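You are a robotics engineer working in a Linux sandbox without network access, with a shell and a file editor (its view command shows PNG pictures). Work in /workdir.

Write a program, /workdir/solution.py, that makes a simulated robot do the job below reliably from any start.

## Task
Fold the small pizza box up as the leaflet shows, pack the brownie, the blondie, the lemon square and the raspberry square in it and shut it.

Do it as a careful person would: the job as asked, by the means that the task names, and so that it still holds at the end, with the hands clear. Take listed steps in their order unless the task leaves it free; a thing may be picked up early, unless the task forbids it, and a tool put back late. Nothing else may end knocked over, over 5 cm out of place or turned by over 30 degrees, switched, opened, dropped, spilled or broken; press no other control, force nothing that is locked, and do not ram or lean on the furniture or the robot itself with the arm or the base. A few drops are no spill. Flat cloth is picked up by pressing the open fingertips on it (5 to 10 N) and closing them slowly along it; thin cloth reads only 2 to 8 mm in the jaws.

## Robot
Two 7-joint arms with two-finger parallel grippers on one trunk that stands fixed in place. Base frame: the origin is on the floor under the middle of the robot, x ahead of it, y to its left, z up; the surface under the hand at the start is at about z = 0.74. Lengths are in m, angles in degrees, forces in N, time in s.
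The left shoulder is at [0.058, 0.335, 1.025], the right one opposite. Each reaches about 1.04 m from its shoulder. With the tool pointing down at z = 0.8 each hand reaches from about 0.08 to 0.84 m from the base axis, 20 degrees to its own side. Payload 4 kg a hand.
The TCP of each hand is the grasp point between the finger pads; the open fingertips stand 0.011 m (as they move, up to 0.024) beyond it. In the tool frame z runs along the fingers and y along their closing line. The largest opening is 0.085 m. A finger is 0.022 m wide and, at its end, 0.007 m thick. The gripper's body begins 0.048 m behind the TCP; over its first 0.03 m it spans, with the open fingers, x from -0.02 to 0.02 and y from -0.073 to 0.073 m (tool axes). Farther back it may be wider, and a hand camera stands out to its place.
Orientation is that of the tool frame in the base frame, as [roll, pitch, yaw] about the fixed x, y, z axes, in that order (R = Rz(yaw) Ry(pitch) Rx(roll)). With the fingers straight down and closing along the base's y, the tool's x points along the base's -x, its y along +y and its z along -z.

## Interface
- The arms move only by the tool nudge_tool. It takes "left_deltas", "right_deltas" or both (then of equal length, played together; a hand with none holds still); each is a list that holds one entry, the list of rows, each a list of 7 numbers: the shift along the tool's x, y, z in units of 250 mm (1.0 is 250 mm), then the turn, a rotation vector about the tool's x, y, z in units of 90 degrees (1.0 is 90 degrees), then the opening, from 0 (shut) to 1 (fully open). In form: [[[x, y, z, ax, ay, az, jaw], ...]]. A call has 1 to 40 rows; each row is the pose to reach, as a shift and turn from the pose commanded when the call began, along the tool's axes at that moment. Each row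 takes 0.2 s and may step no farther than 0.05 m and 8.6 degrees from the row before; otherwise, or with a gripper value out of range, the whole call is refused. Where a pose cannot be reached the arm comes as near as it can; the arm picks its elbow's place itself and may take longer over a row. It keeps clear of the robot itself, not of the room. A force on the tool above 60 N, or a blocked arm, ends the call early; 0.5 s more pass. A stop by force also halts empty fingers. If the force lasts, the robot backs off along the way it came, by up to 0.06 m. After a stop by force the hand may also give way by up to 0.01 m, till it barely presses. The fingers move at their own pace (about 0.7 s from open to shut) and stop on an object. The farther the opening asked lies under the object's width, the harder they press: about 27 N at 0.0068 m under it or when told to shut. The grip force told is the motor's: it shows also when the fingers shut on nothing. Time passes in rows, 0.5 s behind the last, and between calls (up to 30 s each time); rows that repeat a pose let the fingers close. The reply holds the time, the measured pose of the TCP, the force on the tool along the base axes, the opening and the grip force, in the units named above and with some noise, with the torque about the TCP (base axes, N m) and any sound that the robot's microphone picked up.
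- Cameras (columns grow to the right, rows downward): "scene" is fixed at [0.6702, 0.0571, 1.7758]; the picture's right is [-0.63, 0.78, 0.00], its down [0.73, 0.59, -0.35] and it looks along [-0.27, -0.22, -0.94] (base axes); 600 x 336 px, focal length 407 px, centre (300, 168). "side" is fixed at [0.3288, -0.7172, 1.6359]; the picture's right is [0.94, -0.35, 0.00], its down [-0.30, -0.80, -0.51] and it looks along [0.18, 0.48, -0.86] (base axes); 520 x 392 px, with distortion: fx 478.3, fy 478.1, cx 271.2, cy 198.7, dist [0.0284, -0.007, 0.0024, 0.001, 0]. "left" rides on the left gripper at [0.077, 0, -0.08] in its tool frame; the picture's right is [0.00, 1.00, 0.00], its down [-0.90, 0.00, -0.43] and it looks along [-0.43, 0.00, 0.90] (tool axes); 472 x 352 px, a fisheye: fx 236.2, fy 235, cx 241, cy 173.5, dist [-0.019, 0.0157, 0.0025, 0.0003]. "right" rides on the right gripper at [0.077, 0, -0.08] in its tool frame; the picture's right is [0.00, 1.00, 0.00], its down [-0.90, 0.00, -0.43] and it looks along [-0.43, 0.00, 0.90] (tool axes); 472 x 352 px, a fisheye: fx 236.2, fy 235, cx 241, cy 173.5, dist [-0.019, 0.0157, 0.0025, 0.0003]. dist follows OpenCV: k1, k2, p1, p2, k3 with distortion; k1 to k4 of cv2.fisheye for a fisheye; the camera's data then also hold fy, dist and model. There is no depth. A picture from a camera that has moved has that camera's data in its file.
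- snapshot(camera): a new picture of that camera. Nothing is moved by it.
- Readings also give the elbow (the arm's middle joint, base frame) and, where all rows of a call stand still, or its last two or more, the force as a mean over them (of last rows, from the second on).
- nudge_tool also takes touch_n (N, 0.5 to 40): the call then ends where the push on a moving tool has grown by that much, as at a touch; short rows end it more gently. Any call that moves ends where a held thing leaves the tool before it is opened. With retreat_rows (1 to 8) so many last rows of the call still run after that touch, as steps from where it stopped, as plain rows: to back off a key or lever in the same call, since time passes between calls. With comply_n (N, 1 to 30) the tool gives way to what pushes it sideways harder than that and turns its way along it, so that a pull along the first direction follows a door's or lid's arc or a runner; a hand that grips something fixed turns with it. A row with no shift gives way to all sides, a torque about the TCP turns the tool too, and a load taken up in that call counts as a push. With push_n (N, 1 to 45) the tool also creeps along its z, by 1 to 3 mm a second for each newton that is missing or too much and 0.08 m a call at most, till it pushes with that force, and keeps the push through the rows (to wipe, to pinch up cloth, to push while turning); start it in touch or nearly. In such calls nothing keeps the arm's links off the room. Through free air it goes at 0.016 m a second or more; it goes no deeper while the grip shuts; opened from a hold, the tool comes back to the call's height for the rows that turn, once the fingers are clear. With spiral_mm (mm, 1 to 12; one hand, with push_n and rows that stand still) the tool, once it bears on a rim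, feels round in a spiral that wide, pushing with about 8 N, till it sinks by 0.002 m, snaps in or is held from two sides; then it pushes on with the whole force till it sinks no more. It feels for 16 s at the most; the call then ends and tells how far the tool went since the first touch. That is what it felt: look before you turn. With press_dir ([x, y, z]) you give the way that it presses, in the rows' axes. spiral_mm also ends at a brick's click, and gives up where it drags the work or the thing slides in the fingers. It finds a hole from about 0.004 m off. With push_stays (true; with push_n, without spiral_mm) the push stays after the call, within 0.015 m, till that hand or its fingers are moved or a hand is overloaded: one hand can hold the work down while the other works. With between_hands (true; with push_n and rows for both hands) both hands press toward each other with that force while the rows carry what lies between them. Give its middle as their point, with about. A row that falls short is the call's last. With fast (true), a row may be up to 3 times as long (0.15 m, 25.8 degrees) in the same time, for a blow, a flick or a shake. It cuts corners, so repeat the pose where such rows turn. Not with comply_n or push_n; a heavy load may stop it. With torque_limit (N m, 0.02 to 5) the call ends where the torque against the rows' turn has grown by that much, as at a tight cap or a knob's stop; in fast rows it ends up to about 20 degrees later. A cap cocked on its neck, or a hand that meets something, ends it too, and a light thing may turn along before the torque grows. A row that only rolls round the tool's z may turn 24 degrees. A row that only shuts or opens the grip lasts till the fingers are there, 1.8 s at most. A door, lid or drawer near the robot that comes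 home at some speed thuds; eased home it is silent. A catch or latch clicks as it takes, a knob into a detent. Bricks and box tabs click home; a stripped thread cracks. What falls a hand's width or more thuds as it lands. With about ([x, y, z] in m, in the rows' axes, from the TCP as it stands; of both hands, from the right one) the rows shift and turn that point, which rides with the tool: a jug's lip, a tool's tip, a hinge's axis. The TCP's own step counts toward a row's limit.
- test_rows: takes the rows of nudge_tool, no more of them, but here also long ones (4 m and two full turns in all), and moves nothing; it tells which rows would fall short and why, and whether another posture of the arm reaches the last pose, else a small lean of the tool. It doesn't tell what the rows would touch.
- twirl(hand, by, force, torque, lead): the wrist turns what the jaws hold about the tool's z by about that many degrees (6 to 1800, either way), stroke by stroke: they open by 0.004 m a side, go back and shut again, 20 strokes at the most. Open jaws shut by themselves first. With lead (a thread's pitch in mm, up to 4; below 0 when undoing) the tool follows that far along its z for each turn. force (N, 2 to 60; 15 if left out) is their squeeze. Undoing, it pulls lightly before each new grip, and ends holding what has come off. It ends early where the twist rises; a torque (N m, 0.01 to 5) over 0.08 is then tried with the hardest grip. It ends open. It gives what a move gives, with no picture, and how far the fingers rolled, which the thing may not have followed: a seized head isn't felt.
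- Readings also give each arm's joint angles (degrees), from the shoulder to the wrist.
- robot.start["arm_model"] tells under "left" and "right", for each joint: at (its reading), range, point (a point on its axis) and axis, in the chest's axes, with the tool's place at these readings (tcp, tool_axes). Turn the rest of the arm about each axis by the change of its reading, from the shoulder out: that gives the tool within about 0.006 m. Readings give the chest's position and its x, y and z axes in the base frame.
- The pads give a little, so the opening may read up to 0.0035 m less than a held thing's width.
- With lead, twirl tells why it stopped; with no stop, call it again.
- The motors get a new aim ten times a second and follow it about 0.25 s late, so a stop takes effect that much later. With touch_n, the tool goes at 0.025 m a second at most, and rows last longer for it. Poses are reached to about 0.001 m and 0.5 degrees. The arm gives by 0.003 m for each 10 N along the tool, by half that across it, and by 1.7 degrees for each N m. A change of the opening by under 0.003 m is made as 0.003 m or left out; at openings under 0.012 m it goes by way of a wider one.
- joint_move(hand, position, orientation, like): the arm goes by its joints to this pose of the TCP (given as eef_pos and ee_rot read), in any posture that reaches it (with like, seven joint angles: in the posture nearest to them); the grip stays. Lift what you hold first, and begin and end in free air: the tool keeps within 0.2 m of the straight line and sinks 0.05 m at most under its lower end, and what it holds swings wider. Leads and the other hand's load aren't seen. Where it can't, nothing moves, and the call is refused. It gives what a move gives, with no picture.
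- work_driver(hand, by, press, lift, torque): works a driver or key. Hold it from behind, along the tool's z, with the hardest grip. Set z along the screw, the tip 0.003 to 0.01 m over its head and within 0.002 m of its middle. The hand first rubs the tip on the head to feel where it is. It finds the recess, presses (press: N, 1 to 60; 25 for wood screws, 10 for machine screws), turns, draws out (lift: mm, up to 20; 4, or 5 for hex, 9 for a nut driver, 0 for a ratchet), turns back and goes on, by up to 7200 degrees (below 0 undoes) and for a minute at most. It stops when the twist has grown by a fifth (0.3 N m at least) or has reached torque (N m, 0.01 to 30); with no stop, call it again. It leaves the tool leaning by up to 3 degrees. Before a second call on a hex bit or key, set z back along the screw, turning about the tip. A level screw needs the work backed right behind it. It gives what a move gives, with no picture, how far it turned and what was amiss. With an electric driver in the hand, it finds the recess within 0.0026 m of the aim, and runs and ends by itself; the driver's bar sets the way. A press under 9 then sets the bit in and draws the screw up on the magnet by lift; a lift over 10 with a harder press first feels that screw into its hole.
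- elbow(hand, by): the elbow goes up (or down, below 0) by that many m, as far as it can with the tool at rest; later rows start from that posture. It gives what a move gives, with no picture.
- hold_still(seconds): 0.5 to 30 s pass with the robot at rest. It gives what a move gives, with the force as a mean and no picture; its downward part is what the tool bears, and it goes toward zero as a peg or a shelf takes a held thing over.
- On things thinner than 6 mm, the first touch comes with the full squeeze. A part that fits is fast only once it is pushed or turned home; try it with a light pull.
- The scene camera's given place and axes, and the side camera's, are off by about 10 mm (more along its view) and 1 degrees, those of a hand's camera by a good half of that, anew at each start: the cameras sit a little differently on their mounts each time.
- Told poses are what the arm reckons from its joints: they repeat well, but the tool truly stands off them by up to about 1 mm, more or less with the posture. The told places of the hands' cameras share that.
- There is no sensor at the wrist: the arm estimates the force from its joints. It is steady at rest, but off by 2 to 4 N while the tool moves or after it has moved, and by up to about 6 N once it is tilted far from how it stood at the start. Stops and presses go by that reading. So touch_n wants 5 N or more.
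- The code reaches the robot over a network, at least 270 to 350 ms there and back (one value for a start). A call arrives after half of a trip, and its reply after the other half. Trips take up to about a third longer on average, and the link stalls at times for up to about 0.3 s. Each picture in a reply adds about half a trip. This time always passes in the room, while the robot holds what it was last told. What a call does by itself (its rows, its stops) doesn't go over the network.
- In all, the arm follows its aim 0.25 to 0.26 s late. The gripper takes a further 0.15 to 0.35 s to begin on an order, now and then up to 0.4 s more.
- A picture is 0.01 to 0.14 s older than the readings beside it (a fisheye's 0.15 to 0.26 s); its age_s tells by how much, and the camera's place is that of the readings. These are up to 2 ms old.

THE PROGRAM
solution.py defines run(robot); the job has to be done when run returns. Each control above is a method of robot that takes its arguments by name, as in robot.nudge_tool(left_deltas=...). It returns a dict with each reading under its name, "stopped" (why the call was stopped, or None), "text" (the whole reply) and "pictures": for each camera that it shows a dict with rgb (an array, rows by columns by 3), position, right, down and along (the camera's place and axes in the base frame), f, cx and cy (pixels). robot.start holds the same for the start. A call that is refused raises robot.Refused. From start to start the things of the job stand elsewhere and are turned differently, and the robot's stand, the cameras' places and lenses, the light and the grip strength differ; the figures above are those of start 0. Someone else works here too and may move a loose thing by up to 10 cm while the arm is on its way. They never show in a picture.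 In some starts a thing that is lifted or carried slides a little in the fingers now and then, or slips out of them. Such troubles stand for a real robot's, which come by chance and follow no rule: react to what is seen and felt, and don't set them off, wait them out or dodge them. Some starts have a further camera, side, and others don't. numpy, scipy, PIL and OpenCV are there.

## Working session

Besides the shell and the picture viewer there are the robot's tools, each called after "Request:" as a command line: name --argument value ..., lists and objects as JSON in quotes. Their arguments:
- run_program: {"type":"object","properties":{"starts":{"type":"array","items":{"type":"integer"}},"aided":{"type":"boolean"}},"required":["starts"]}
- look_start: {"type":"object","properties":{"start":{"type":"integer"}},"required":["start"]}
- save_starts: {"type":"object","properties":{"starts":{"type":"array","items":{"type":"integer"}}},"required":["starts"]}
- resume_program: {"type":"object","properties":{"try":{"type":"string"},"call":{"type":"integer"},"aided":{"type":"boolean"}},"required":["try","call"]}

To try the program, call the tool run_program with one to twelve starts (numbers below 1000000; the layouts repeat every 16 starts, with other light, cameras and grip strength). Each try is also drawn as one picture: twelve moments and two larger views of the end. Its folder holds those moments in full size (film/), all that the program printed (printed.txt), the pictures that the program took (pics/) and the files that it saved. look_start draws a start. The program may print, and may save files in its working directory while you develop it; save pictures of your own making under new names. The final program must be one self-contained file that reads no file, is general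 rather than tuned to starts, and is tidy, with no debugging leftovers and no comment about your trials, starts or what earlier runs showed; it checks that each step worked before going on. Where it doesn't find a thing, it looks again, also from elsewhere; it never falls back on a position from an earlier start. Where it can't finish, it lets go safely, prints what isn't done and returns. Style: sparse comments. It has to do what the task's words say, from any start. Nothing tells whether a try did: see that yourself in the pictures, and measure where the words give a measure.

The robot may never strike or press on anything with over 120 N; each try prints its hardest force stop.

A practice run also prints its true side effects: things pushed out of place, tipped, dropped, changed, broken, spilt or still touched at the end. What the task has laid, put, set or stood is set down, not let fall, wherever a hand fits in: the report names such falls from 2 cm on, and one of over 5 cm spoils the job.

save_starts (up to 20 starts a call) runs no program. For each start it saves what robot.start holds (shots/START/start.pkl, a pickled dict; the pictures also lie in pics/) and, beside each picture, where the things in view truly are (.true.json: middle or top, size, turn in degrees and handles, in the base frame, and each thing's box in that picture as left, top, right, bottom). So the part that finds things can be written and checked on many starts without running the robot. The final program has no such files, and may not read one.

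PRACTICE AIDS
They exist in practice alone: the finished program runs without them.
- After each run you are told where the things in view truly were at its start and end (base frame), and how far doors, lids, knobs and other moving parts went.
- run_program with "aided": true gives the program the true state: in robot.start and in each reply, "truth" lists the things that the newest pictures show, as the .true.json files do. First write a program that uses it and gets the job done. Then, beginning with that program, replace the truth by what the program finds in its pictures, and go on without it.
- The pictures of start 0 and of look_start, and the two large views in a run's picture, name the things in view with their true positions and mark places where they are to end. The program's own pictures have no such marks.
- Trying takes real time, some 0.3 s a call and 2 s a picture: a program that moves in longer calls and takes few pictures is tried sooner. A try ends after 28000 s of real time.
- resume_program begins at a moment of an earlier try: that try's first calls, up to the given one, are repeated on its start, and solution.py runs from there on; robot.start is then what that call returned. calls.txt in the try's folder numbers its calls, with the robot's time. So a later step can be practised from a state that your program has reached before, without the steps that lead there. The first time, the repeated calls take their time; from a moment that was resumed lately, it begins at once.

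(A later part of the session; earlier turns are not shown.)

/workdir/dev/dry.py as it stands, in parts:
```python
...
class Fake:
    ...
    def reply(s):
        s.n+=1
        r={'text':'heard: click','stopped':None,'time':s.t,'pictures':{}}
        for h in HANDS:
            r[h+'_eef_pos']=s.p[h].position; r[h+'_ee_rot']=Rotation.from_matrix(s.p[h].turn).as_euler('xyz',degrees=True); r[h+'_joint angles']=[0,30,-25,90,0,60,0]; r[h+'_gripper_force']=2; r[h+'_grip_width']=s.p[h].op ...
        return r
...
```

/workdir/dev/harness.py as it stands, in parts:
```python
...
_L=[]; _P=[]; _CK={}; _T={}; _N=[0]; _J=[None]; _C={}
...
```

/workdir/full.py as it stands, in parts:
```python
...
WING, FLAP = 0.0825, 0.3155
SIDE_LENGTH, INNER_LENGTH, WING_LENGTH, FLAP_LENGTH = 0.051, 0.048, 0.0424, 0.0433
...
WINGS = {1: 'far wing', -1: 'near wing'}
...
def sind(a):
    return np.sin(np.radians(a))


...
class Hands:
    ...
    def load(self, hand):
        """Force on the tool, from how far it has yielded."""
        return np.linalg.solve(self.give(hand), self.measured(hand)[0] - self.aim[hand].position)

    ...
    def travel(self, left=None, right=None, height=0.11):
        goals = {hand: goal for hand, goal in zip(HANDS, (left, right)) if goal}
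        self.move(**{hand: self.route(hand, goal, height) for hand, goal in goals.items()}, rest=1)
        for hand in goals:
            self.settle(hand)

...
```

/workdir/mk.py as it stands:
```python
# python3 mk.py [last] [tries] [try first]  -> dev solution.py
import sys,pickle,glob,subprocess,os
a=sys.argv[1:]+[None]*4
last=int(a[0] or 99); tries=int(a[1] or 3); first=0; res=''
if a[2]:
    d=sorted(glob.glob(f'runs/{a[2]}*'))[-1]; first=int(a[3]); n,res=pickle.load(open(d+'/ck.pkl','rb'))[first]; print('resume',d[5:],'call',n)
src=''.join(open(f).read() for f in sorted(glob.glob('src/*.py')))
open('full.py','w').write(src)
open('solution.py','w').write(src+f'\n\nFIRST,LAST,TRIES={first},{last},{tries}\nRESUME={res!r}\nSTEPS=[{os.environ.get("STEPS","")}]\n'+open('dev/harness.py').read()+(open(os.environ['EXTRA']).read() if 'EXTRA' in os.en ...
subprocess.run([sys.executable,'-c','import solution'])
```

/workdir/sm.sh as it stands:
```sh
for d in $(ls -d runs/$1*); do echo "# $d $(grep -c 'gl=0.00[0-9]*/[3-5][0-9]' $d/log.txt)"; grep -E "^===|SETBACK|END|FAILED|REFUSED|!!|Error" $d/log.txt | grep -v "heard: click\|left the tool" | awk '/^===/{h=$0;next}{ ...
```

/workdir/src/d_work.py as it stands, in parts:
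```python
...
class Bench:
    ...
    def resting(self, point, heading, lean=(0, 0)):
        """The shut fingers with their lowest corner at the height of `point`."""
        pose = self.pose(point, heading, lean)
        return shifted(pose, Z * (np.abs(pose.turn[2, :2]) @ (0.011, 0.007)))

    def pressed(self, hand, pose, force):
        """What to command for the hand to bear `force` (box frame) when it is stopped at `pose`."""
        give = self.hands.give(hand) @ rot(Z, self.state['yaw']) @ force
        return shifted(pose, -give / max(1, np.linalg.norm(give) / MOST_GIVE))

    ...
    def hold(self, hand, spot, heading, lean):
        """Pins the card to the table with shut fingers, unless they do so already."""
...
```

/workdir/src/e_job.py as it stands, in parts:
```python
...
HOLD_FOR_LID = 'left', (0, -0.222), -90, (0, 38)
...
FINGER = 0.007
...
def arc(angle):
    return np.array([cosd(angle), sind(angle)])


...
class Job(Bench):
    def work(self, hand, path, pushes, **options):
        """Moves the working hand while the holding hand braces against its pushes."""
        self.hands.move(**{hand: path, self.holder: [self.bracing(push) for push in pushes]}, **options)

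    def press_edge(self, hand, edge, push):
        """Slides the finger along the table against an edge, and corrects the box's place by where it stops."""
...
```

Request:
run_program --starts '[1,3,15,5,2,13,8]' --aided true

```text
start 1: the program ran to its end; ended at 458 s after 191 calls; force stops 0; side effects: none; picture: runs/055_start1/film.png
truly, at the start (base frame, m): small pizza box middle [0.498, -0.172, 0.741], turned -157.0 degrees; brownie middle [0.535, 0.147, 0.762], turned 1.0 degrees; small pizza box inside top [0.499, -0.174, 0.743], turned -157.0 degrees; blondie middle [0.621, 0.144, 0.762], turned -6.0 degrees; lemon square middle [0.538, 0.247, 0.762], turned -4.0 degrees; raspberry square middle [0.624, 0.244, 0.762], turned 3.0 degrees; small pizza box back wall middle [0.544, -0.281, 0.741], turned to -0.0 degrees (shut 90.0, open 0.0); small pizza box left side middle [0.602, -0.129, 0.741], turned to 0.0 degrees (shut 90.0, open 0.0); small pizza box right side middle [0.395, -0.216, 0.741], turned to 0.0 degrees (shut 90.0, open 0.0); small pizza box front wall middle [0.453, -0.064, 0.741], turned to -0.0 degrees (shut 90.0, open 0.0); small pizza box left back ear middle [0.647, -0.237, 0.741], turned to 0.0 degrees (shut 90.0, open 0.0); small pizza box right back ear middle [0.44, -0.323, 0.741], turned to 0.0 degrees (shut 90.0, open 0.0); small pizza box wall top middle [0.442, -0.038, 0.741], turned to -0.0 degrees (shut 90.0, open 0.0); small pizza box left front ear middle [0.556, -0.021, 0.741], turned to -0.0 degrees (shut 90.0, open 0.0); cooling board middle [0.579, 0.195, 0.745], turned -2.0 degrees; small pizza box right front ear middle [0.35, -0.107, 0.741], turned to -0.0 degrees (shut 90.0,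 open 0.0)
truly, at the end (base frame, m): small pizza box middle [0.49, -0.141, 0.742], turned -175.0 degrees; brownie middle [0.535, 0.147, 0.762], turned 1.0 degrees; small pizza box inside top [0.49, -0.143, 0.743], turned -175.0 degrees; blondie middle [0.621, 0.144, 0.762], turned -6.0 degrees; lemon square middle [0.538, 0.247, 0.762], turned -4.0 degrees; raspberry square middle [0.624, 0.244, 0.762], turned 3.0 degrees; small pizza box left lid wing middle [0.587, -0.366, 0.761], turned to 102.0 degrees (shut 90.0, open 0.0); small pizza box right lid wing middle [0.408, -0.381, 0.743], turned to 3.0 degrees (shut 90.0, open 0.0); small pizza box lid middle [0.509, -0.369, 0.741], turned to 0.0 degrees (shut 90.0, open 0.0); small pizza box right back ear middle [0.396, -0.259, 0.768], turned to -41.9 degrees (shut 90.0, open 0.0); small pizza box back wall middle [0.5, -0.258, 0.742], turned to -0.0 degrees (shut 90.0, open 0.0); small pizza box left back ear middle [0.601, -0.243, 0.768], turned to -37.0 degrees (shut 90.0, open 0.0); small pizza box lid flap middle [0.518, -0.476, 0.742], turned to 0.1 degrees (shut 90.0, open 0.0); small pizza box right side middle [0.406, -0.148, 0.767], turned to 94.7 degrees (shut 90.0, open 0.0); small pizza box left side middle [0.575, -0.134, 0.767], turned to 93.2 degrees (shut 90.0, open 0.0); small pizza box right front ear middle [0.377, -0.04, 0.769], turned to -41.9 degrees (shut 90.0, open 0.0)
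truly, parts that move: small pizza box back wall turns from 90 (shut) to 0 (open) degrees: -0 at the start, -0.1 to -0 on the way, -0 at the end; small pizza box left side turns from 90 (shut) to 0 (open) degrees: 0 at the start, 0 to 157.8 on the way, 93.2 at the end; small pizza box right side turns from 90 (shut) to 0 (open) degrees: 0 at the start, 0 to 159.6 on the way, 94.7 at the end; small pizza box front wall turns from 90 (shut) to 0 (open) degrees: -0 at the start, -0 to -0 on the way, 0 at the end; small pizza box left back ear turns from 90 (shut) to 0 (open) degrees: 0 at the start, -68.5 to 0 on the way, -37 at the end; small pizza box right back ear turns from 90 (shut) to 0 (open) degrees: 0 at the start, -74.5 to 0 on the way, -41.9 at the end; small pizza box wall top turns from 90 (shut) to 0 (open) degrees: -0 at the start, -0 to -0 on the way, -0 at the end; small pizza box left front ear turns from 90 (shut) to 0 (open) degrees: -0 at the start, -68.5 to -0 on the way, -37 at the end
far wing: the finger slipped off the far wing
near wing: the finger slipped off the near wing
near wing: the finger slipped off the near wing
near wing: the finger slipped off the near wing
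near wing: the finger slipped off the near wing
Not done: near wing, flap

start 3: the program ran to its end; ended at 346 s after 142 calls; force stops 0; side effects: none; picture: runs/055_start3/film.png
truly, at the start (base frame, m): small pizza box middle [0.418, -0.218, 0.741], turned -167.0 degrees; brownie middle [0.426, 0.249, 0.762], turned -105.0 degrees; small pizza box inside top [0.418, -0.22, 0.743], turned -167.0 degrees; blondie middle [0.4, 0.167, 0.762], turned -112.0 degrees; lemon square middle [0.521, 0.219, 0.762], turned -110.0 degrees; raspberry square middle [0.495, 0.137, 0.762], turned -103.0 degrees; small pizza box left side middle [0.527, -0.193, 0.741], turned to 0.0 degrees (shut 90.0, open 0.0); small pizza box left front ear middle [0.501, -0.078, 0.741], turned to -0.0 degrees (shut 90.0, open 0.0); small pizza box front wall middle [0.392, -0.104, 0.741], turned to -0.0 degrees (shut 90.0, open 0.0); small pizza box wall top middle [0.385, -0.075, 0.741], turned to -0.0 degrees (shut 90.0, open 0.0); small pizza box left back ear middle [0.553, -0.307, 0.741], turned to 0.0 degrees (shut 90.0, open 0.0); cooling board middle [0.46, 0.193, 0.745], turned -108.0 degrees; small pizza box inner wall middle [0.379, -0.048, 0.741], turned to 0.0 degrees (shut 90.0, open 0.0); small pizza box back wall middle [0.444, -0.332, 0.741], turned to -0.0 degrees (shut 90.0, open 0.0); small pizza box right side middle [0.309, -0.243, 0.741], turned to 0.0 degrees (shut 90.0, open 0.0); pizza box leaflet middle [0.796, -0.282, 0.873], turned -103.0 degrees
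truly, at the end (base frame, m): small pizza box middle [0.444, -0.152, 0.742], turned -179.0 degrees; brownie middle [0.426, 0.249, 0.762], turned -105.0 degrees; small pizza box inside top [0.444, -0.154, 0.743], turned -179.0 degrees; blondie middle [0.4, 0.167, 0.762], turned -112.0 degrees; lemon square middle [0.521, 0.219, 0.762], turned -110.0 degrees; raspberry square middle [0.495, 0.137, 0.762], turned -103.0 degrees; small pizza box lid flap middle [0.451, -0.478, 0.76], turned to 60.2 degrees (shut 90.0, open 0.0); small pizza box right lid wing middle [0.371, -0.386, 0.761], turned to 103.0 degrees (shut 90.0, open 0.0); small pizza box left lid wing middle [0.527, -0.383, 0.761], turned to 102.3 degrees (shut 90.0, open 0.0); small pizza box lid middle [0.449, -0.381, 0.741], turned to 0.0 degrees (shut 90.0, open 0.0); small pizza box left back ear middle [0.549, -0.26, 0.768], turned to -39.2 degrees (shut 90.0, open 0.0); small pizza box right back ear middle [0.343, -0.264, 0.769], turned to -42.2 degrees (shut 90.0, open 0.0); small pizza box back wall middle [0.446, -0.269, 0.742], turned to -0.0 degrees (shut 90.0, open 0.0); small pizza box right side middle [0.36, -0.154, 0.767], turned to 94.8 degrees (shut 90.0, open 0.0); small pizza box left side middle [0.529, -0.15, 0.767], turned to 93.9 degrees (shut 90.0, open 0.0); pizza box leaflet middle [0.796, -0.282, 0.873], turned -103.0 degrees
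truly, parts that move: small pizza box left side turns from 90 (shut) to 0 (open) degrees: 0 at the start, 0 to 158.5 on the way, 93.9 at the end; small pizza box left front ear turns from 90 (shut) to 0 (open) degrees: -0 at the start, -71 to -0 on the way, -39.2 at the end; small pizza box front wall turns from 90 (shut) to 0 (open) degrees: -0 at the start, -0 to -0 on the way, 0 at the end; small pizza box wall top turns from 90 (shut) to 0 (open) degrees: -0 at the start, -0 to -0 on the way, -0 at the end; small pizza box left back ear turns from 90 (shut) to 0 (open) degrees: 0 at the start, -71 to 0 on the way, -39.2 at the end; small pizza box inner wall turns from 90 (shut) to 0 (open) degrees: 0 at the start, 0 to 0 on the way, -0 at the end; small pizza box back wall turns from 90 (shut) to 0 (open) degrees: -0 at the start, -0.1 to -0 on the way, -0 at the end; small pizza box right side turns from 90 (shut) to 0 (open) degrees: 0 at the start, 0 to 159.8 on the way, 94.8 at the end
near wing: the finger slipped off the near wing
The box is folded, packed and shut.

start 15: the program ran to its end; ended at 395 s after 169 calls; force stops 0; side effects: none; picture: runs/055_start15/film.png
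truly, at the start (base frame, m): small pizza box middle [0.385, -0.078, 0.741], turned -149.0 degrees; brownie middle [0.371, 0.358, 0.762], turned -105.0 degrees; small pizza box inside top [0.386, -0.08, 0.743], turned -149.0 degrees; blondie middle [0.345, 0.276, 0.762], turned -112.0 degrees; lemon square middle [0.466, 0.327, 0.762], turned -110.0 degrees; raspberry square middle [0.44, 0.245, 0.762], turned -103.0 degrees; small pizza box left back ear middle [0.541, -0.12, 0.741], turned to 0.0 degrees (shut 90.0, open 0.0); small pizza box left side middle [0.481, -0.02, 0.741], turned to 0.0 degrees (shut 90.0, open 0.0); small pizza box back wall middle [0.446, -0.179, 0.741], turned to -0.0 degrees (shut 90.0, open 0.0); small pizza box left lid wing middle [0.593, -0.224, 0.741], turned to 0.0 degrees (shut 90.0, open 0.0); pizza box leaflet middle [0.757, 0.016, 0.873], turned -91.0 degrees; small pizza box lid middle [0.504, -0.274, 0.741], turned to 0.0 degrees (shut 90.0, open 0.0); cooling board middle [0.405, 0.301, 0.745], turned -108.0 degrees; small pizza box left front ear middle [0.419, 0.08, 0.741], turned to -0.0 degrees (shut 90.0, open 0.0); small pizza box front wall middle [0.324, 0.022, 0.741], turned to -0.0 degrees (shut 90.0, open 0.0); small pizza box right back ear middle [0.35, -0.236, 0.741], turned to 0.0 degrees (shut 90.0, open 0.0)
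truly, at the end (base frame, m): small pizza box middle [0.445, -0.168, 0.742], turned -176.0 degrees; brownie middle [0.371, 0.358, 0.762], turned -105.0 degrees; small pizza box inside top [0.445, -0.169, 0.743], turned -176.0 degrees; blondie middle [0.345, 0.276, 0.762], turned -112.0 degrees; lemon square middle [0.466, 0.327, 0.762], turned -110.0 degrees; raspberry square middle [0.44, 0.245, 0.762], turned -103.0 degrees; small pizza box lid flap middle [0.466, -0.493, 0.76], turned to 60.6 degrees (shut 90.0, open 0.0); small pizza box right lid wing middle [0.382, -0.405, 0.761], turned to 101.7 degrees (shut 90.0, open 0.0); small pizza box left lid wing middle [0.538, -0.395, 0.761], turned to 102.0 degrees (shut 90.0, open 0.0); small pizza box lid middle [0.46, -0.396, 0.741], turned to 0.0 degrees (shut 90.0, open 0.0); small pizza box right back ear middle [0.349, -0.284, 0.768], turned to -42.0 degrees (shut 90.0, open 0.0); small pizza box back wall middle [0.453, -0.285, 0.742], turned to -0.0 degrees (shut 90.0, open 0.0); small pizza box left back ear middle [0.555, -0.27, 0.768], turned to -41.5 degrees (shut 90.0, open 0.0); small pizza box right side middle [0.361, -0.173, 0.767], turned to 94.7 degrees (shut 90.0, open 0.0); small pizza box left side middle [0.529, -0.162, 0.767], turned to 94.6 degrees (shut 90.0, open 0.0); small pizza box right front ear middle [0.334, -0.065, 0.769], turned to -42.0 degrees (shut 90.0, open 0.0)
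truly, parts that move: small pizza box left back ear turns from 90 (shut) to 0 (open) degrees: 0 at the start, -74 to 0 on the way, -41.5 at the end; small pizza box left side turns from 90 (shut) to 0 (open) degrees: 0 at the start, 0 to 159.5 on the way, 94.6 at the end; small pizza box back wall turns from 90 (shut) to 0 (open) degrees: -0 at the start, -0.1 to -0 on the way, -0 at the end; small pizza box left lid wing turns from 90 (shut) to 0 (open) degrees: 0 at the start, 0 to 170.4 on the way, 102 at the end; small pizza box lid turns from 90 (shut) to 0 (open) degrees: 0 at the start, 0 to 0.1 on the way, 0 at the end; small pizza box left front ear turns from 90 (shut) to 0 (open) degrees: -0 at the start, -74.1 to -0 on the way, -41.5 at the end; small pizza box front wall turns from 90 (shut) to 0 (open) degrees: -0 at the start, -0 to -0 on the way, 0 at the end; small pizza box right back ear turns from 90 (shut) to 0 (open) degrees: 0 at the start, -74.7 to 0 on the way, -42 at the end
near wing: the finger slipped off the near wing
near wing: the finger slipped off the near wing
The box is folded, packed and shut.

start 5: the program ran to its end; ended at 504 s after 223 calls; force stops 0; side effects: none; picture: runs/055_start5/film.png
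truly, at the start (base frame, m): small pizza box middle [0.379, -0.205, 0.741], turned 161.0 degrees; brownie middle [0.579, 0.106, 0.762], turned 108.0 degrees; small pizza box inside top [0.378, -0.206, 0.743], turned 161.0 degrees; blondie middle [0.556, 0.188, 0.762], turned 101.0 degrees; lemon square middle [0.482, 0.079, 0.762], turned 103.0 degrees; raspberry square middle [0.46, 0.162, 0.762], turned 110.0 degrees; small pizza box left back ear middle [0.446, -0.352, 0.741], turned to 0.0 degrees (shut 90.0, open 0.0); small pizza box left side middle [0.485, -0.242, 0.741], turned to 0.0 degrees (shut 90.0, open 0.0); pizza box leaflet middle [0.713, -0.238, 0.873], turned -89.0 degrees; small pizza box left lid wing middle [0.398, -0.458, 0.741], turned to 0.0 degrees (shut 90.0, open 0.0); small pizza box back wall middle [0.34, -0.316, 0.741], turned to -0.0 degrees (shut 90.0, open 0.0); cooling board middle [0.519, 0.134, 0.745], turned 105.0 degrees; small pizza box left front ear middle [0.523, -0.131, 0.741], turned to -0.0 degrees (shut 90.0, open 0.0); small pizza box lid middle [0.303, -0.421, 0.741], turned to 0.0 degrees (shut 90.0, open 0.0); small pizza box front wall middle [0.417, -0.094, 0.741], turned to -0.0 degrees (shut 90.0, open 0.0); small pizza box right back ear middle [0.234, -0.278, 0.741], turned to 0.0 degrees (shut 90.0, open 0.0)
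truly, at the end (base frame, m): small pizza box middle [0.44, -0.202, 0.742], turned 180.0 degrees; brownie middle [0.579, 0.106, 0.762], turned 108.0 degrees; small pizza box inside top [0.44, -0.204, 0.743], turned 180.0 degrees; blondie middle [0.556, 0.188, 0.762], turned 101.0 degrees; lemon square middle [0.482, 0.079, 0.762], turned 103.0 degrees; raspberry square middle [0.46, 0.162, 0.762], turned 110.0 degrees; small pizza box lid flap middle [0.439, -0.527, 0.761], turned to 64.7 degrees (shut 90.0, open 0.0); small pizza box right lid wing middle [0.362, -0.434, 0.761], turned to 102.4 degrees (shut 90.0, open 0.0); small pizza box left lid wing middle [0.517, -0.435, 0.761], turned to 101.5 degrees (shut 90.0, open 0.0); small pizza box lid middle [0.439, -0.431, 0.741], turned to 0.0 degrees (shut 90.0, open 0.0); small pizza box right back ear middle [0.336, -0.311, 0.768], turned to -41.2 degrees (shut 90.0, open 0.0); small pizza box back wall middle [0.44, -0.319, 0.742], turned to -0.0 degrees (shut 90.0, open 0.0); small pizza box left back ear middle [0.542, -0.314, 0.768], turned to -35.7 degrees (shut 90.0, open 0.0); small pizza box right side middle [0.356, -0.202, 0.767], turned to 94.5 degrees (shut 90.0, open 0.0); small pizza box left side middle [0.525, -0.202, 0.767], turned to 92.8 degrees (shut 90.0, open 0.0); pizza box leaflet middle [0.713, -0.238, 0.873], turned -89.0 degrees
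truly, parts that move: small pizza box left back ear turns from 90 (shut) to 0 (open) degrees: 0 at the start, -68.2 to 0 on the way, -35.7 at the end; small pizza box left side turns from 90 (shut) to 0 (open) degrees: 0 at the start, 0 to 157.8 on the way, 92.8 at the end; small pizza box left lid wing turns from 90 (shut) to 0 (open) degrees: 0 at the start, 0 to 169.9 on the way, 101.5 at the end; small pizza box back wall turns from 90 (shut) to 0 (open) degrees: -0 at the start, -0.1 to -0 on the way, -0 at the end; small pizza box left front ear turns from 90 (shut) to 0 (open) degrees: -0 at the start, -68.2 to -0 on the way, -35.7 at the end; small pizza box lid turns from 90 (shut) to 0 (open) degrees: 0 at the start, 0 to 0.1 on the way, 0 at the end; small pizza box front wall turns from 90 (shut) to 0 (open) degrees: -0 at the start, -0 to -0 on the way, 0 at the end; small pizza box right back ear turns from 90 (shut) to 0 (open) degrees: 0 at the start, -73.4 to 0 on the way, -41.2 at the end
far wing: the finger slipped off the far wing
near wing: the finger slipped off the near wing
near wing: the finger slipped off the near wing
near wing: the finger slipped off the near wing
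The box is folded, packed and shut.

start 2: the program ran to its end; ended at 319 s after 129 calls; force stops 0; side effects: none; picture: runs/055_start2/film.png
truly, at the start (base frame, m): small pizza box middle [0.411, -0.265, 0.741], turned 166.0 degrees; brownie middle [0.405, 0.258, 0.762], turned -119.0 degrees; small pizza box inside top [0.41, -0.267, 0.743], turned 166.0 degrees; blondie middle [0.36, 0.186, 0.762], turned -126.0 degrees; lemon square middle [0.49, 0.205, 0.762], turned -124.0 degrees; raspberry square middle [0.445, 0.132, 0.762], turned -117.0 degrees; small pizza box left side middle [0.52, -0.292, 0.741], turned to 0.0 degrees (shut 90.0, open 0.0); cooling board middle [0.425, 0.195, 0.745], turned -122.0 degrees; pizza box leaflet middle [0.69, -0.175, 0.873], turned -108.0 degrees; small pizza box left front ear middle [0.548, -0.178, 0.741], turned to -0.0 degrees (shut 90.0, open 0.0); small pizza box left back ear middle [0.491, -0.406, 0.741], turned to 0.0 degrees (shut 90.0, open 0.0); small pizza box front wall middle [0.439, -0.151, 0.741], turned to -0.0 degrees (shut 90.0, open 0.0); small pizza box back wall middle [0.382, -0.379, 0.741], turned to -0.0 degrees (shut 90.0, open 0.0); small pizza box wall top middle [0.447, -0.123, 0.741], turned to -0.0 degrees (shut 90.0, open 0.0); small pizza box inner wall middle [0.453, -0.096, 0.741], turned to 0.0 degrees (shut 90.0, open 0.0); small pizza box right side middle [0.302, -0.238, 0.741], turned to 0.0 degrees (shut 90.0, open 0.0)
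truly, at the end (base frame, m): small pizza box middle [0.374, -0.215, 0.742], turned 178.0 degrees; brownie middle [0.405, 0.258, 0.762], turned -119.0 degrees; small pizza box inside top [0.374, -0.217, 0.743], turned 178.0 degrees; blondie middle [0.36, 0.186, 0.762], turned -126.0 degrees; lemon square middle [0.49, 0.205, 0.762], turned -124.0 degrees; raspberry square middle [0.445, 0.132, 0.762], turned -117.0 degrees; small pizza box lid flap middle [0.364, -0.541, 0.76], turned to 60.9 degrees (shut 90.0, open 0.0); small pizza box right lid wing middle [0.289, -0.445, 0.761], turned to 102.5 degrees (shut 90.0, open 0.0); small pizza box left lid wing middle [0.445, -0.45, 0.761], turned to 102.5 degrees (shut 90.0, open 0.0); small pizza box lid middle [0.367, -0.444, 0.741], turned to 0.0 degrees (shut 90.0, open 0.0); small pizza box right back ear middle [0.268, -0.322, 0.768], turned to -39.9 degrees (shut 90.0, open 0.0); small pizza box back wall middle [0.371, -0.332, 0.742], turned to -0.0 degrees (shut 90.0, open 0.0); small pizza box left back ear middle [0.474, -0.328, 0.768], turned to -40.2 degrees (shut 90.0, open 0.0); small pizza box right side middle [0.289, -0.213, 0.767], turned to 94.1 degrees (shut 90.0, open 0.0); small pizza box left side middle [0.459, -0.218, 0.767], turned to 94.2 degrees (shut 90.0, open 0.0); small pizza box right front ear middle [0.274, -0.101, 0.768], turned to -39.9 degrees (shut 90.0, open 0.0)
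truly, parts that move: small pizza box left side turns from 90 (shut) to 0 (open) degrees: 0 at the start, 0 to 158.9 on the way, 94.2 at the end; small pizza box left front ear turns from 90 (shut) to 0 (open) degrees: -0 at the start, -72.3 to -0 on the way, -40.3 at the end; small pizza box left back ear turns from 90 (shut) to 0 (open) degrees: 0 at the start, -72.2 to 0 on the way, -40.2 at the end; small pizza box front wall turns from 90 (shut) to 0 (open) degrees: -0 at the start, -0 to -0 on the way, 0 at the end; small pizza box back wall turns from 90 (shut) to 0 (open) degrees: -0 at the start, -0.1 to -0 on the way, -0 at the end; small pizza box wall top turns from 90 (shut) to 0 (open) degrees: -0 at the start, -0 to -0 on the way, -0 at the end; small pizza box inner wall turns from 90 (shut) to 0 (open) degrees: 0 at the start, 0 to 0 on the way, -0 at the end; small pizza box right side turns from 90 (shut) to 0 (open) degrees: 0 at the start, 0 to 158.7 on the way, 94.1 at the end
The box is folded, packed and shut.

start 13: the program ran to its end; ended at 328 s after 136 calls; force stops 0; side effects: none; picture: runs/055_start13/film.png
truly, at the start (base frame, m): small pizza box middle [0.499, -0.22, 0.741], turned -147.0 degrees; brownie middle [0.573, 0.24, 0.762], turned 101.0 degrees; small pizza box inside top [0.5, -0.221, 0.743], turned -147.0 degrees; blondie middle [0.562, 0.325, 0.762], turned 94.0 degrees; lemon square middle [0.474, 0.226, 0.762], turned 96.0 degrees; raspberry square middle [0.463, 0.311, 0.762], turned 103.0 degrees; small pizza box left front ear middle [0.529, -0.06, 0.741], turned to -0.0 degrees (shut 90.0, open 0.0); small pizza box left side middle [0.593, -0.158, 0.741], turned to 0.0 degrees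 (shut 90.0, open 0.0); small pizza box front wall middle [0.435, -0.121, 0.741], turned to -0.0 degrees (shut 90.0, open 0.0); small pizza box wall top middle [0.419, -0.097, 0.741], turned to -0.0 degrees (shut 90.0, open 0.0); small pizza box inner wall middle [0.403, -0.073, 0.741], turned to 0.0 degrees (shut 90.0, open 0.0); small pizza box left back ear middle [0.656, -0.256, 0.741], turned to 0.0 degrees (shut 90.0, open 0.0); small pizza box right front ear middle [0.341, -0.182, 0.741], turned to -0.0 degrees (shut 90.0, open 0.0); small pizza box back wall middle [0.563, -0.318, 0.741], turned to -0.0 degrees (shut 90.0, open 0.0); small pizza box right side middle [0.405, -0.281, 0.741], turned to 0.0 degrees (shut 90.0, open 0.0); cooling board middle [0.518, 0.275, 0.745], turned 98.0 degrees
truly, at the end (base frame, m): small pizza box middle [0.49, -0.128, 0.742], turned -178.0 degrees; brownie middle [0.573, 0.24, 0.762], turned 101.0 degrees; small pizza box inside top [0.49, -0.13, 0.743], turned -178.0 degrees; blondie middle [0.562, 0.325, 0.762], turned 94.0 degrees; lemon square middle [0.474, 0.226, 0.762], turned 96.0 degrees; raspberry square middle [0.463, 0.311, 0.762], turned 103.0 degrees; small pizza box lid flap middle [0.499, -0.453, 0.76], turned to 63.3 degrees (shut 90.0, open 0.0); small pizza box right lid wing middle [0.419, -0.363, 0.761], turned to 102.5 degrees (shut 90.0, open 0.0); small pizza box left lid wing middle [0.574, -0.359, 0.761], turned to 101.9 degrees (shut 90.0, open 0.0); small pizza box lid middle [0.496, -0.358, 0.741], turned to 0.0 degrees (shut 90.0, open 0.0); small pizza box right back ear middle [0.39, -0.241, 0.768], turned to -41.6 degrees (shut 90.0, open 0.0); small pizza box back wall middle [0.493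, -0.246, 0.742], turned to -0.0 degrees (shut 90.0, open 0.0); small pizza box left back ear middle [0.596, -0.235, 0.768], turned to -40.0 degrees (shut 90.0, open 0.0); small pizza box right side middle [0.405, -0.131, 0.767], turned to 94.6 degrees (shut 90.0, open 0.0); small pizza box left side middle [0.574, -0.126, 0.767], turned to 94.2 degrees (shut 90.0, open 0.0); small pizza box right front ear middle [0.383, -0.021, 0.769], turned to -41.6 degrees (shut 90.0, open 0.0)
truly, parts that move: small pizza box left front ear turns from 90 (shut) to 0 (open) degrees: -0 at the start, -72 to -0 on the way, -40 at the end; small pizza box left side turns from 90 (shut) to 0 (open) degrees: 0 at the start, 0 to 158.8 on the way, 94.2 at the end; small pizza box front wall turns from 90 (shut) to 0 (open) degrees: -0 at the start, -0 to -0 on the way, 0 at the end; small pizza box wall top turns from 90 (shut) to 0 (open) degrees: -0 at the start, -0 to -0 on the way, -0 at the end; small pizza box inner wall turns from 90 (shut) to 0 (open) degrees: 0 at the start, 0 to 0 on the way, -0 at the end; small pizza box left back ear turns from 90 (shut) to 0 (open) degrees: 0 at the start, -71.9 to 0 on the way, -40 at the end; small pizza box right front ear turns from 90 (shut) to 0 (open) degrees: -0 at the start, -74.1 to -0 on the way, -41.6 at the end; small pizza box back wall turns from 90 (shut) to 0 (open) degrees: -0 at the start, -0.1 to -0 on the way, -0 at the end
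The box is folded, packed and shut.

start 8: the program ran to its end; ended at 427 s after 176 calls; force stops 0; side effects: none; picture: runs/055_start8/film.png
truly, at the start (base frame, m): small pizza box middle [0.535, -0.174, 0.741], turned 141.0 degrees; brownie middle [0.445, 0.229, 0.762], turned -19.0 degrees; small pizza box inside top [0.534, -0.176, 0.743], turned 141.0 degrees; blondie middle [0.524, 0.196, 0.762], turned -26.0 degrees; lemon square middle [0.483, 0.322, 0.762], turned -24.0 degrees; raspberry square middle [0.562, 0.289, 0.762], turned -17.0 degrees; small pizza box right side middle [0.447, -0.104, 0.741], turned to 0.0 degrees (shut 90.0, open 0.0); small pizza box back wall middle [0.462, -0.266, 0.741], turned to -0.0 degrees (shut 90.0, open 0.0); small pizza box front wall middle [0.608, -0.083, 0.741], turned to -0.0 degrees (shut 90.0, open 0.0); small pizza box left side middle [0.622, -0.244, 0.741], turned to 0.0 degrees (shut 90.0, open 0.0); small pizza box right back ear middle [0.374, -0.196, 0.741], turned to 0.0 degrees (shut 90.0, open 0.0); small pizza box wall top middle [0.626, -0.06, 0.741], turned to -0.0 degrees (shut 90.0, open 0.0); small pizza box right front ear middle [0.521, -0.013, 0.741], turned to -0.0 degrees (shut 90.0, open 0.0); small pizza box left back ear middle [0.55, -0.335, 0.741], turned to 0.0 degrees (shut 90.0, open 0.0); small pizza box left front ear middle [0.696, -0.152, 0.741], turned to -0.0 degrees (shut 90.0, open 0.0); small pizza box inner wall middle [0.644, -0.038, 0.741], turned to 0.0 degrees (shut 90.0, open 0.0)
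truly, at the end (base frame, m): small pizza box middle [0.456, -0.164, 0.742], turned 178.0 degrees; brownie middle [0.445, 0.229, 0.762], turned -19.0 degrees; small pizza box inside top [0.456, -0.166, 0.743], turned 178.0 degrees; blondie middle [0.524, 0.196, 0.762], turned -26.0 degrees; lemon square middle [0.483, 0.322, 0.762], turned -24.0 degrees; raspberry square middle [0.562, 0.289, 0.762], turned -17.0 degrees; small pizza box lid flap middle [0.446, -0.489, 0.76], turned to 61.7 degrees (shut 90.0, open 0.0); small pizza box right lid wing middle [0.372, -0.394, 0.761], turned to 102.8 degrees (shut 90.0, open 0.0); small pizza box left lid wing middle [0.527, -0.399, 0.761], turned to 102.1 degrees (shut 90.0, open 0.0); small pizza box lid middle [0.449, -0.393, 0.741], turned to 0.0 degrees (shut 90.0, open 0.0); small pizza box right back ear middle [0.35, -0.271, 0.768], turned to -41.0 degrees (shut 90.0, open 0.0); small pizza box back wall middle [0.453, -0.281, 0.742], turned to -0.0 degrees (shut 90.0, open 0.0); small pizza box left back ear middle [0.556, -0.277, 0.768], turned to -40.3 degrees (shut 90.0, open 0.0); small pizza box right side middle [0.372, -0.161, 0.767], turned to 94.4 degrees (shut 90.0, open 0.0); small pizza box left side middle [0.541, -0.167, 0.767], turned to 94.2 degrees (shut 90.0, open 0.0); small pizza box right front ear middle [0.356, -0.051, 0.768], turned to -41.0 degrees (shut 90.0, open 0.0)
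truly, parts that move: small pizza box right side turns from 90 (shut) to 0 (open) degrees: 0 at the start, 0 to 159.2 on the way, 94.4 at the end; small pizza box back wall turns from 90 (shut) to 0 (open) degrees: -0 at the start, -0.1 to -0 on the way, -0 at the end; small pizza box front wall turns from 90 (shut) to 0 (open) degrees: -0 at the start, -0 to -0 on the way, 0 at the end; small pizza box left side turns from 90 (shut) to 0 (open) degrees: 0 at the start, 0 to 159 on the way, 94.2 at the end; small pizza box right back ear turns from 90 (shut) to 0 (open) degrees: 0 at the start, -73.2 to 0 on the way, -41 at the end; small pizza box wall top turns from 90 (shut) to 0 (open) degrees: -0 at the start, -0 to -0 on the way, -0 at the end; small pizza box right front ear turns from 90 (shut) to 0 (open) degrees: -0 at the start, -73.2 to -0 on the way, -41 at the end; small pizza box left back ear turns from 90 (shut) to 0 (open) degrees: 0 at the start, -72.3 to 0 on the way, -40.3 at the end
near wing: the finger slipped off the near wing
near wing: the finger slipped off the near wing
The box is folded, packed and shut.
```

```bash
cd /workdir; sh sm.sh 055 | grep -v "joint 6\|travel"; for d in runs/055*; do echo "# $d"; grep -A1 "press_edge<fold" $d/log.txt | grep -v "^--" | awk '/press_edge/{l=$0;next}{print l; print}' | sed 's/  */ /g; s/press_edge<fold/pe/; s/^\[[0-9]*\] [0-9]*s//' | paste - - | cut -c1-170; done
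```

```text
# runs/055_start1 1
=== 9 far wing (attempt 0) call 80 t=210
 SETBACK the finger slipped off the far wing
=== 10 near wing (attempt 0) call 122 t=310
 SETBACK the finger slipped off the near wing
=== 10 near wing (attempt 1) call 137 t=343
 SETBACK the finger slipped off the near wing
=== 10 near wing (attempt 2) call 157 t=386
 SETBACK the finger slipped off the near wing
=== 10 near wing (attempt 3) call 177 t=430
 SETBACK the finger slipped off the near wing
END yaw=5 tilt=0 nbe=-42 ns=95 bw=-0 nw=3 nfe=-42 lid=0 fw=0 wt=-0 fbe=-37 iw=-0 fs=93 ffe=-37 flap=0 fw=102 t=458 cpu=5
# runs/055_start13 0
=== 0 find the box (attempt 0) call 0 t=0
 !! left hand out of reach: row 13 (row 13: joint 4 at its end ; short by 0.009 m and 4.0 degrees)
END yaw=2 tilt=0 ns=95 nfe=-42 nbe=-42 fw=0 bw=-0 wt=-0 iw=-0 fs=94 nw=102 ffe=-40 fbe=-40 lid=0 flap=63 fw=102 t=328 cpu=4
# runs/055_start15 0
=== 10 near wing (attempt 0) call 95 t=234
 SETBACK the finger slipped off the near wing
=== 10 near wing (attempt 1) call 110 t=266
 SETBACK the finger slipped off the near wing
END yaw=4 tilt=0 nw=102 nbe=-42 lid=0 bw=-0 ns=95 flap=61 fw=102 ffe=-42 fbe=-42 fs=95 nfe=-42 fw=0 wt=-0 iw=-0 t=395 cpu=5
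# runs/055_start2 0
=== 0 find the box (attempt 0) call 0 t=0
END yaw=-2 tilt=0 bw=-0 ns=94 fs=94 fw=0 nbe=-40 fbe=-40 wt=-0 nfe=-40 ffe=-40 iw=-0 nw=102 lid=0 fw=102 flap=61 t=319 cpu=4
# runs/055_start3 0
=== 0 find the box (attempt 0) call 0 t=0
=== 10 near wing (attempt 0) call 88 t=226
 SETBACK the finger slipped off the near wing
END yaw=1 tilt=0 bw=-0 ns=95 nbe=-42 fs=94 fbe=-39 lid=0 fw=0 nw=103 nfe=-42 wt=-0 ffe=-39 iw=-0 fw=102 flap=60 t=346 cpu=4
# runs/055_start5 0
=== 9 far wing (attempt 0) call 87 t=206
 SETBACK the finger slipped off the far wing
=== 10 near wing (attempt 0) call 129 t=302
 SETBACK the finger slipped off the near wing
=== 10 near wing (attempt 1) call 144 t=334
 SETBACK the finger slipped off the near wing
=== 10 near wing (attempt 2) call 164 t=376
 SETBACK the finger slipped off the near wing
END yaw=0 tilt=0 bw=-0 fbe=-36 fs=93 nbe=-41 ns=94 lid=0 fw=102 fw=0 ffe=-36 wt=-0 iw=-0 nfe=-41 nw=102 flap=65 t=504 cpu=6
# runs/055_start8 1
=== 10 near wing (attempt 0) call 102 t=260
 SETBACK the finger slipped off the near wing
=== 10 near wing (attempt 1) call 117 t=293
 SETBACK the finger slipped off the near wing
END yaw=-2 tilt=0 bw=-0 lid=0 nbe=-41 nw=103 fw=102 fbe=-40 flap=62 ns=94 fs=94 nfe=-41 fw=0 wt=-0 iw=-0 ffe=-40 t=427 cpu=5
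# runs/055_start1
 pe L[-17,0,4] R[9,1,26] tip=-141.4,2.9,-0.5 hz=0.5 	 fold<side L[-18,-1,6] R[10,1,26] tip=-131.1,2.8,28.6 hz=0.5 ns=36
 pe L[-6,-1,25] R[16,1,6] hz=-0.6 tip=142.3,1.6,-0.4 	 fold<side L[-8,-1,24] R[17,0,4] hz=-0.6 tip=133.6,1.3,26.2 fs=32
 pe L[-9,2,30] R[16,0,5] hz=1.9 tip=128.2,-225.1,-0.3 	 fold<wing L[-9,0,29] hz=1.9 tip=108.5,-224.0,13.1 
 pe L[-9,-1,29] R[17,3,6] hz=1.8 tip=128.1,-225.4,-0.3 	 fold<wing L[-11,0,29] R[19,2,4] hz=1.8 tip=120.8,-225.5,21.2 fw=30
 pe L[8,2,24] R[-17,-4,4] hz=1.7 tip=-130.4,-225.5,-0.4 	 fold<wing L[10,2,24] hz=1.7 tip=-110.3,-227.4,23.1 
 pe L[8,2,26] R[-18,-1,2] hz=1.6 tip=-128.8,-225.9,-0.1 	 fold<wing L[9,1,24] hz=1.6 tip=-108.1,-228.7,23.6 
 pe L[10,3,24] R[-21,-3,5] hz=1.7 tip=-128.0,-226.2,-0.3 	 fold<wing L[10,3,24] hz=1.8 tip=-107.0,-229.2,22.7 x=0.491 nw=2
 pe L[9,3,23] R[-23,-4,6] hz=1.6 tip=-131.0,-226.6,-0.3 yaw=5	 fold<wing L[10,4,23] hz=1.6 tip=-108.0,-227.5,23.0 
# runs/055_start13
 pe L[-17,1,6] R[10,0,26] tip=-142.1,-1.7,-0.5 hz=0.5 	 fold<side L[-18,0,7] R[10,0,26] tip=-132.0,-1.5,28.2 hz=0.5 ns=36
 pe L[-9,2,25] R[14,-1,6] hz=-0.4 tip=142.5,1.8,-0.3 	 fold<side L[-10,1,25] R[17,0,6] hz=-0.4 tip=133.6,1.8,26.4 fs=32
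 pe L[-11,2,29] R[20,-1,6] hz=1.8 tip=128.4,-225.9,-0.5 	 fold<wing L[-12,3,29] R[19,-2,3] hz=1.8 tip=120.7,-225.7,21.3 fw=32
 pe L[5,4,24] R[-17,-3,3] hz=1.6 tip=-129.9,-225.9,-0.4 	 fold<wing L[6,3,22] R[-16,-3,6] hz=1.6 tip=-122.3,-226.1,22.1 nw=32
 pe L[-2,11,29] R[0,-18,6] hz=1.8 tip=-4.0,-363.5,-0.4 	 fold<flap L[-2,13,29] R[-2,-18,9] hz=1.8 tip=-3.8,-354.3,24.7 flap=37
# runs/055_start15
 pe L[-18,1,6] R[11,-2,30] tip=-141.7,-0.3,0.3 hz=0.6 	 fold<side L[-16,1,7] R[13,-3,30] tip=-132.3,-0.3,28.4 hz=0.6 ns=34
 pe L[-5,4,27] R[18,0,6] hz=0.7 tip=143.0,-1.5,0.1 	 fold<side L[-7,3,27] R[18,-3,4] hz=0.7 tip=134.5,0.5,26.2 yaw=3 fs=32
 pe L[-7,2,30] R[20,0,8] hz=3.6 tip=128.4,-228.6,-0.0 	 fold<wing L[-7,2,31] R[20,0,6] hz=3.6 tip=120.7,-228.3,21.2 fw=31
 pe L[10,4,26] R[-16,-2,3] hz=3.4 tip=-126.1,-232.1,-0.0 	 fold<wing L[12,3,25] hz=3.4 tip=-111.9,-231.9,22.9 yaw=4
 pe L[9,4,28] R[-16,-3,2] hz=3.3 tip=-130.2,-228.3,-0.1 	 fold<wing L[10,3,27] hz=3.3 tip=-110.8,-231.2,22.6 nw=3
 pe L[11,3,25] R[-17,-4,4] hz=3.1 tip=-129.9,-229.2,-0.2 	 fold<wing L[11,3,25] R[-16,-4,6] hz=3.0 tip=-121.1,-229.2,22.6 nw=35
 pe L[1,11,32] R[4,-16,5] hz=3.1 tip=-0.2,-364.2,-0.1 	 fold<flap L[2,11,32] R[1,-18,8] hz=3.1 tip=-0.1,-355.9,23.4 flap=34
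# runs/055_start2
 pe L[-19,0,3] R[9,-1,27] tip=-141.1,-4.4,-0.1 hz=0.6 	 fold<side L[-18,1,6] R[11,0,26] tip=-131.3,-4.6,28.8 hz=0.6 ns=35
 pe L[-8,1,29] R[16,-1,7] hz=-0.1 tip=140.9,0.0,0.3 	 fold<side L[-8,1,29] R[16,0,5] hz=-0.1 tip=132.2,0.1,27.0 fs=32
 pe L[-6,3,30] R[17,-1,8] hz=2.3 tip=129.0,-225.3,0.1 	 fold<wing L[-7,3,30] R[18,-1,5] hz=2.3 tip=121.6,-225.3,21.1 fw=30
 pe L[10,3,26] R[-17,-3,5] hz=2.3 tip=-129.9,-227.3,0.2 	 fold<wing L[11,2,24] R[-16,-2,2] hz=2.3 tip=-121.3,-227.8,22.2 nw=32
 pe L[3,10,30] R[0,-18,6] hz=2.4 tip=0.5,-362.6,0.2 	 fold<flap L[3,12,31] R[-1,-17,8] hz=2.4 tip=0.6,-354.3,23.9 flap=35
# runs/055_start3
 pe L[-18,1,7] R[8,-2,25] tip=-141.8,-0.3,-0.5 hz=0.5 	 fold<side L[-18,1,6] R[9,-2,27] tip=-133.1,0.1,27.8 hz=0.5 ns=34
 pe L[-6,-1,27] R[17,0,4] hz=-0.1 tip=141.9,-0.3,-0.5 	 fold<side L[-8,1,28] R[18,0,5] hz=-0.1 tip=133.0,-0.8,26.5 fs=33
 pe L[-8,-1,30] R[16,0,4] hz=2.5 tip=130.0,-225.5,-0.5 	 fold<wing L[-9,-1,30] R[18,-1,3] hz=2.5 tip=122.4,-225.1,20.8 fw=31
 pe L[8,1,25] R[-18,-1,4] hz=2.3 tip=-128.7,-227.2,-0.2 	 fold<wing L[8,1,25] hz=2.3 tip=-110.0,-230.2,22.2 nw=3
 pe L[8,1,25] R[-21,-3,4] hz=2.2 tip=-129.4,-227.5,-0.3 	 fold<wing L[9,1,24] R[-17,-1,4] hz=2.2 tip=-120.1,-227.9,22.2 nw=36
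 pe L[0,8,29] R[0,-15,5] hz=2.2 tip=1.8,-363.1,-0.3 	 fold<flap L[-1,10,30] R[0,-15,5] hz=2.2 tip=2.0,-355.5,21.9 flap=32
# runs/055_start5
 pe L[-17,-1,3] R[11,0,27] tip=-140.7,1.6,-0.4 hz=0.2 	 fold<side L[-17,0,8] R[12,0,25] tip=-130.6,1.4,28.7 hz=0.2 ns=36
 pe L[-9,1,28] R[17,0,6] hz=-0.3 tip=142.0,2.7,-0.8 	 fold<side L[-10,0,27] R[16,-2,5] hz=-0.3 tip=133.3,3.1,26.2 fs=33
 pe L[-10,1,29] R[18,2,7] hz=2.1 tip=129.7,-222.5,-0.8 	 fold<wing L[-11,1,29] hz=2.1 tip=109.9,-221.9,15.1 
 pe L[-11,0,28] R[19,-1,6] hz=2.0 tip=129.6,-222.6,-0.9 	 fold<wing L[-12,0,28] R[20,0,6] hz=1.9 tip=121.8,-222.9,21.6 fw=32
 pe L[7,1,24] R[-17,-3,6] hz=1.9 tip=-129.9,-223.8,-0.5 	 fold<wing L[8,2,23] hz=1.9 tip=-111.3,-226.0,22.2 
 pe L[7,1,24] R[-18,-1,6] hz=1.8 tip=-128.9,-222.9,-0.6 	 fold<wing L[8,1,22] hz=1.8 tip=-110.6,-225.7,22.1 x=0.439
 pe L[8,0,23] R[-20,-2,5] hz=1.9 tip=-128.3,-224.1,-0.4 	 fold<wing L[9,1,24] hz=1.9 tip=-109.1,-226.5,21.6 nw=3
 pe L[10,1,22] R[-19,-3,4] hz=2.2 tip=-130.6,-223.1,-0.5 yaw=0	 fold<wing L[10,2,22] R[-17,-1,6] hz=2.1 tip=-121.5,-223.3,22.4 nw=37
 pe L[1,10,28] R[-2,-18,5] hz=2.1 tip=-1.4,-362.5,-0.4 	 fold<flap L[1,9,28] R[-2,-18,9] hz=2.0 tip=-1.2,-353.4,24.4 flap=37
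# runs/055_start8
 pe L[-17,1,3] R[10,0,27] tip=-141.5,-0.1,-0.6 hz=0.9 	 fold<side L[-18,2,7] R[12,-1,27] tip=-130.4,0.1,29.4 hz=0.9 ns=37
 pe L[-10,2,28] R[16,-1,6] hz=-0.6 tip=142.3,-0.3,-0.1 	 fold<side L[-10,2,28] R[18,-2,4] hz=-0.6 tip=133.2,-0.7,26.0 fs=32
 pe L[-12,1,29] R[18,-2,6] hz=2.0 tip=127.8,-227.4,0.0 	 fold<wing L[-14,2,30] R[19,-3,4] hz=2.0 tip=120.1,-227.4,21.5 fw=31
 pe L[4,2,25] R[-17,-1,4] hz=1.9 tip=-131.0,-226.0,-0.0 	 fold<wing L[6,1,25] hz=1.9 tip=-111.9,-229.0,22.4 
 pe L[6,4,23] R[-18,-2,6] hz=1.8 tip=-130.8,-226.0,0.1 	 fold<wing L[7,3,23] hz=1.6 tip=-109.6,-228.8,22.1 
 pe L[8,4,23] R[-20,-3,6] hz=1.5 tip=-129.6,-226.9,-0.2 	 fold<wing L[9,3,22] R[-17,-1,5] hz=1.7 tip=-119.8,-227.2,22.8 nw=33
 pe L[0,11,29] R[0,-18,2] hz=1.7 tip=1.2,-362.4,-0.0 	 fold<flap L[1,12,28] R[-1,-18,6] hz=1.7 tip=1.2,-353.7,24.6 flap=36
```

```bash
cd /workdir; cat > dev/x2.py <<'E'

def _trial(self, s, lean, ramp_max, grip, top, heading=-90, y=-0.226, up=1/3):
    hands, out, crease, length = self.hands, np.array([s,0,0.]), (s*WING, y), WING_LENGTH
    def at(r, z):
        return self.resting(np.r_[crease, z] + out * (r + FINGER), heading, lean)
    def rising(angle):
        force = grip * (out * (1 + sind(angle) / 4) + Z * sind(angle) * up)
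        return self.pressed('right', at(*arc(angle) * length), force), -force
    _L.append(f'--- s={s} lean={lean} ramp={ramp_max} grip={grip}')
    hands.travel(right=at(length+.006, 0.025), height=.06 if _T.get('last')==s else .13); _T['last']=s
    self.press_edge('right', at(length, 0), out * grip)
    def fold():
        for a in range(3,top+1,3):
            self.work('right', *zip(rising(a)), step=0.004)
            _L.append(f"      a={a} nw={_T.get(WINGS[s],0):.1f} lid={_T['lid']:.1f} tilt={_T['tilt']} x={_T['x']:.3f} load={hands.load('right').round(1)} rot={hands.reply['right_ee_rot']} w={hands.reply['right_grip_width']}")
            if hands.load('right')@out<4: break
        self.work('right', [at(length+.006, 0.02)], [0*Z], step=0.01)
    fold()
def _exp(self, attempt):
    self.hold(*HOLD_FOR_LID)
    for v in VARIANTS:
        _trial(self,*v)
Job.steps=lambda self:[('exp',partial(_exp,self))]
VARIANTS=[(-1,(0,-21),0,21,30),(-1,(0,0),0,21,30)]
E
EXTRA=dev/x2.py python3 mk.py 17 1 055_start1 10; ls -d runs/055_start1*
```

```text
resume 055_start15 call 95
runs/055_start1
runs/055_start13
runs/055_start15
```

```bash
cd /workdir; sed -i "s|d=sorted(glob.glob(f'runs/{a\[2\]}\*'))\[-1\]|d=(glob.glob(f'runs/{a[2]}') or sorted(glob.glob(f'runs/{a[2]}*')))[-1]|" mk.py; EXTRA=dev/x2.py python3 mk.py 17 1 055_start1 10
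```

```text
resume 055_start1 call 122
```

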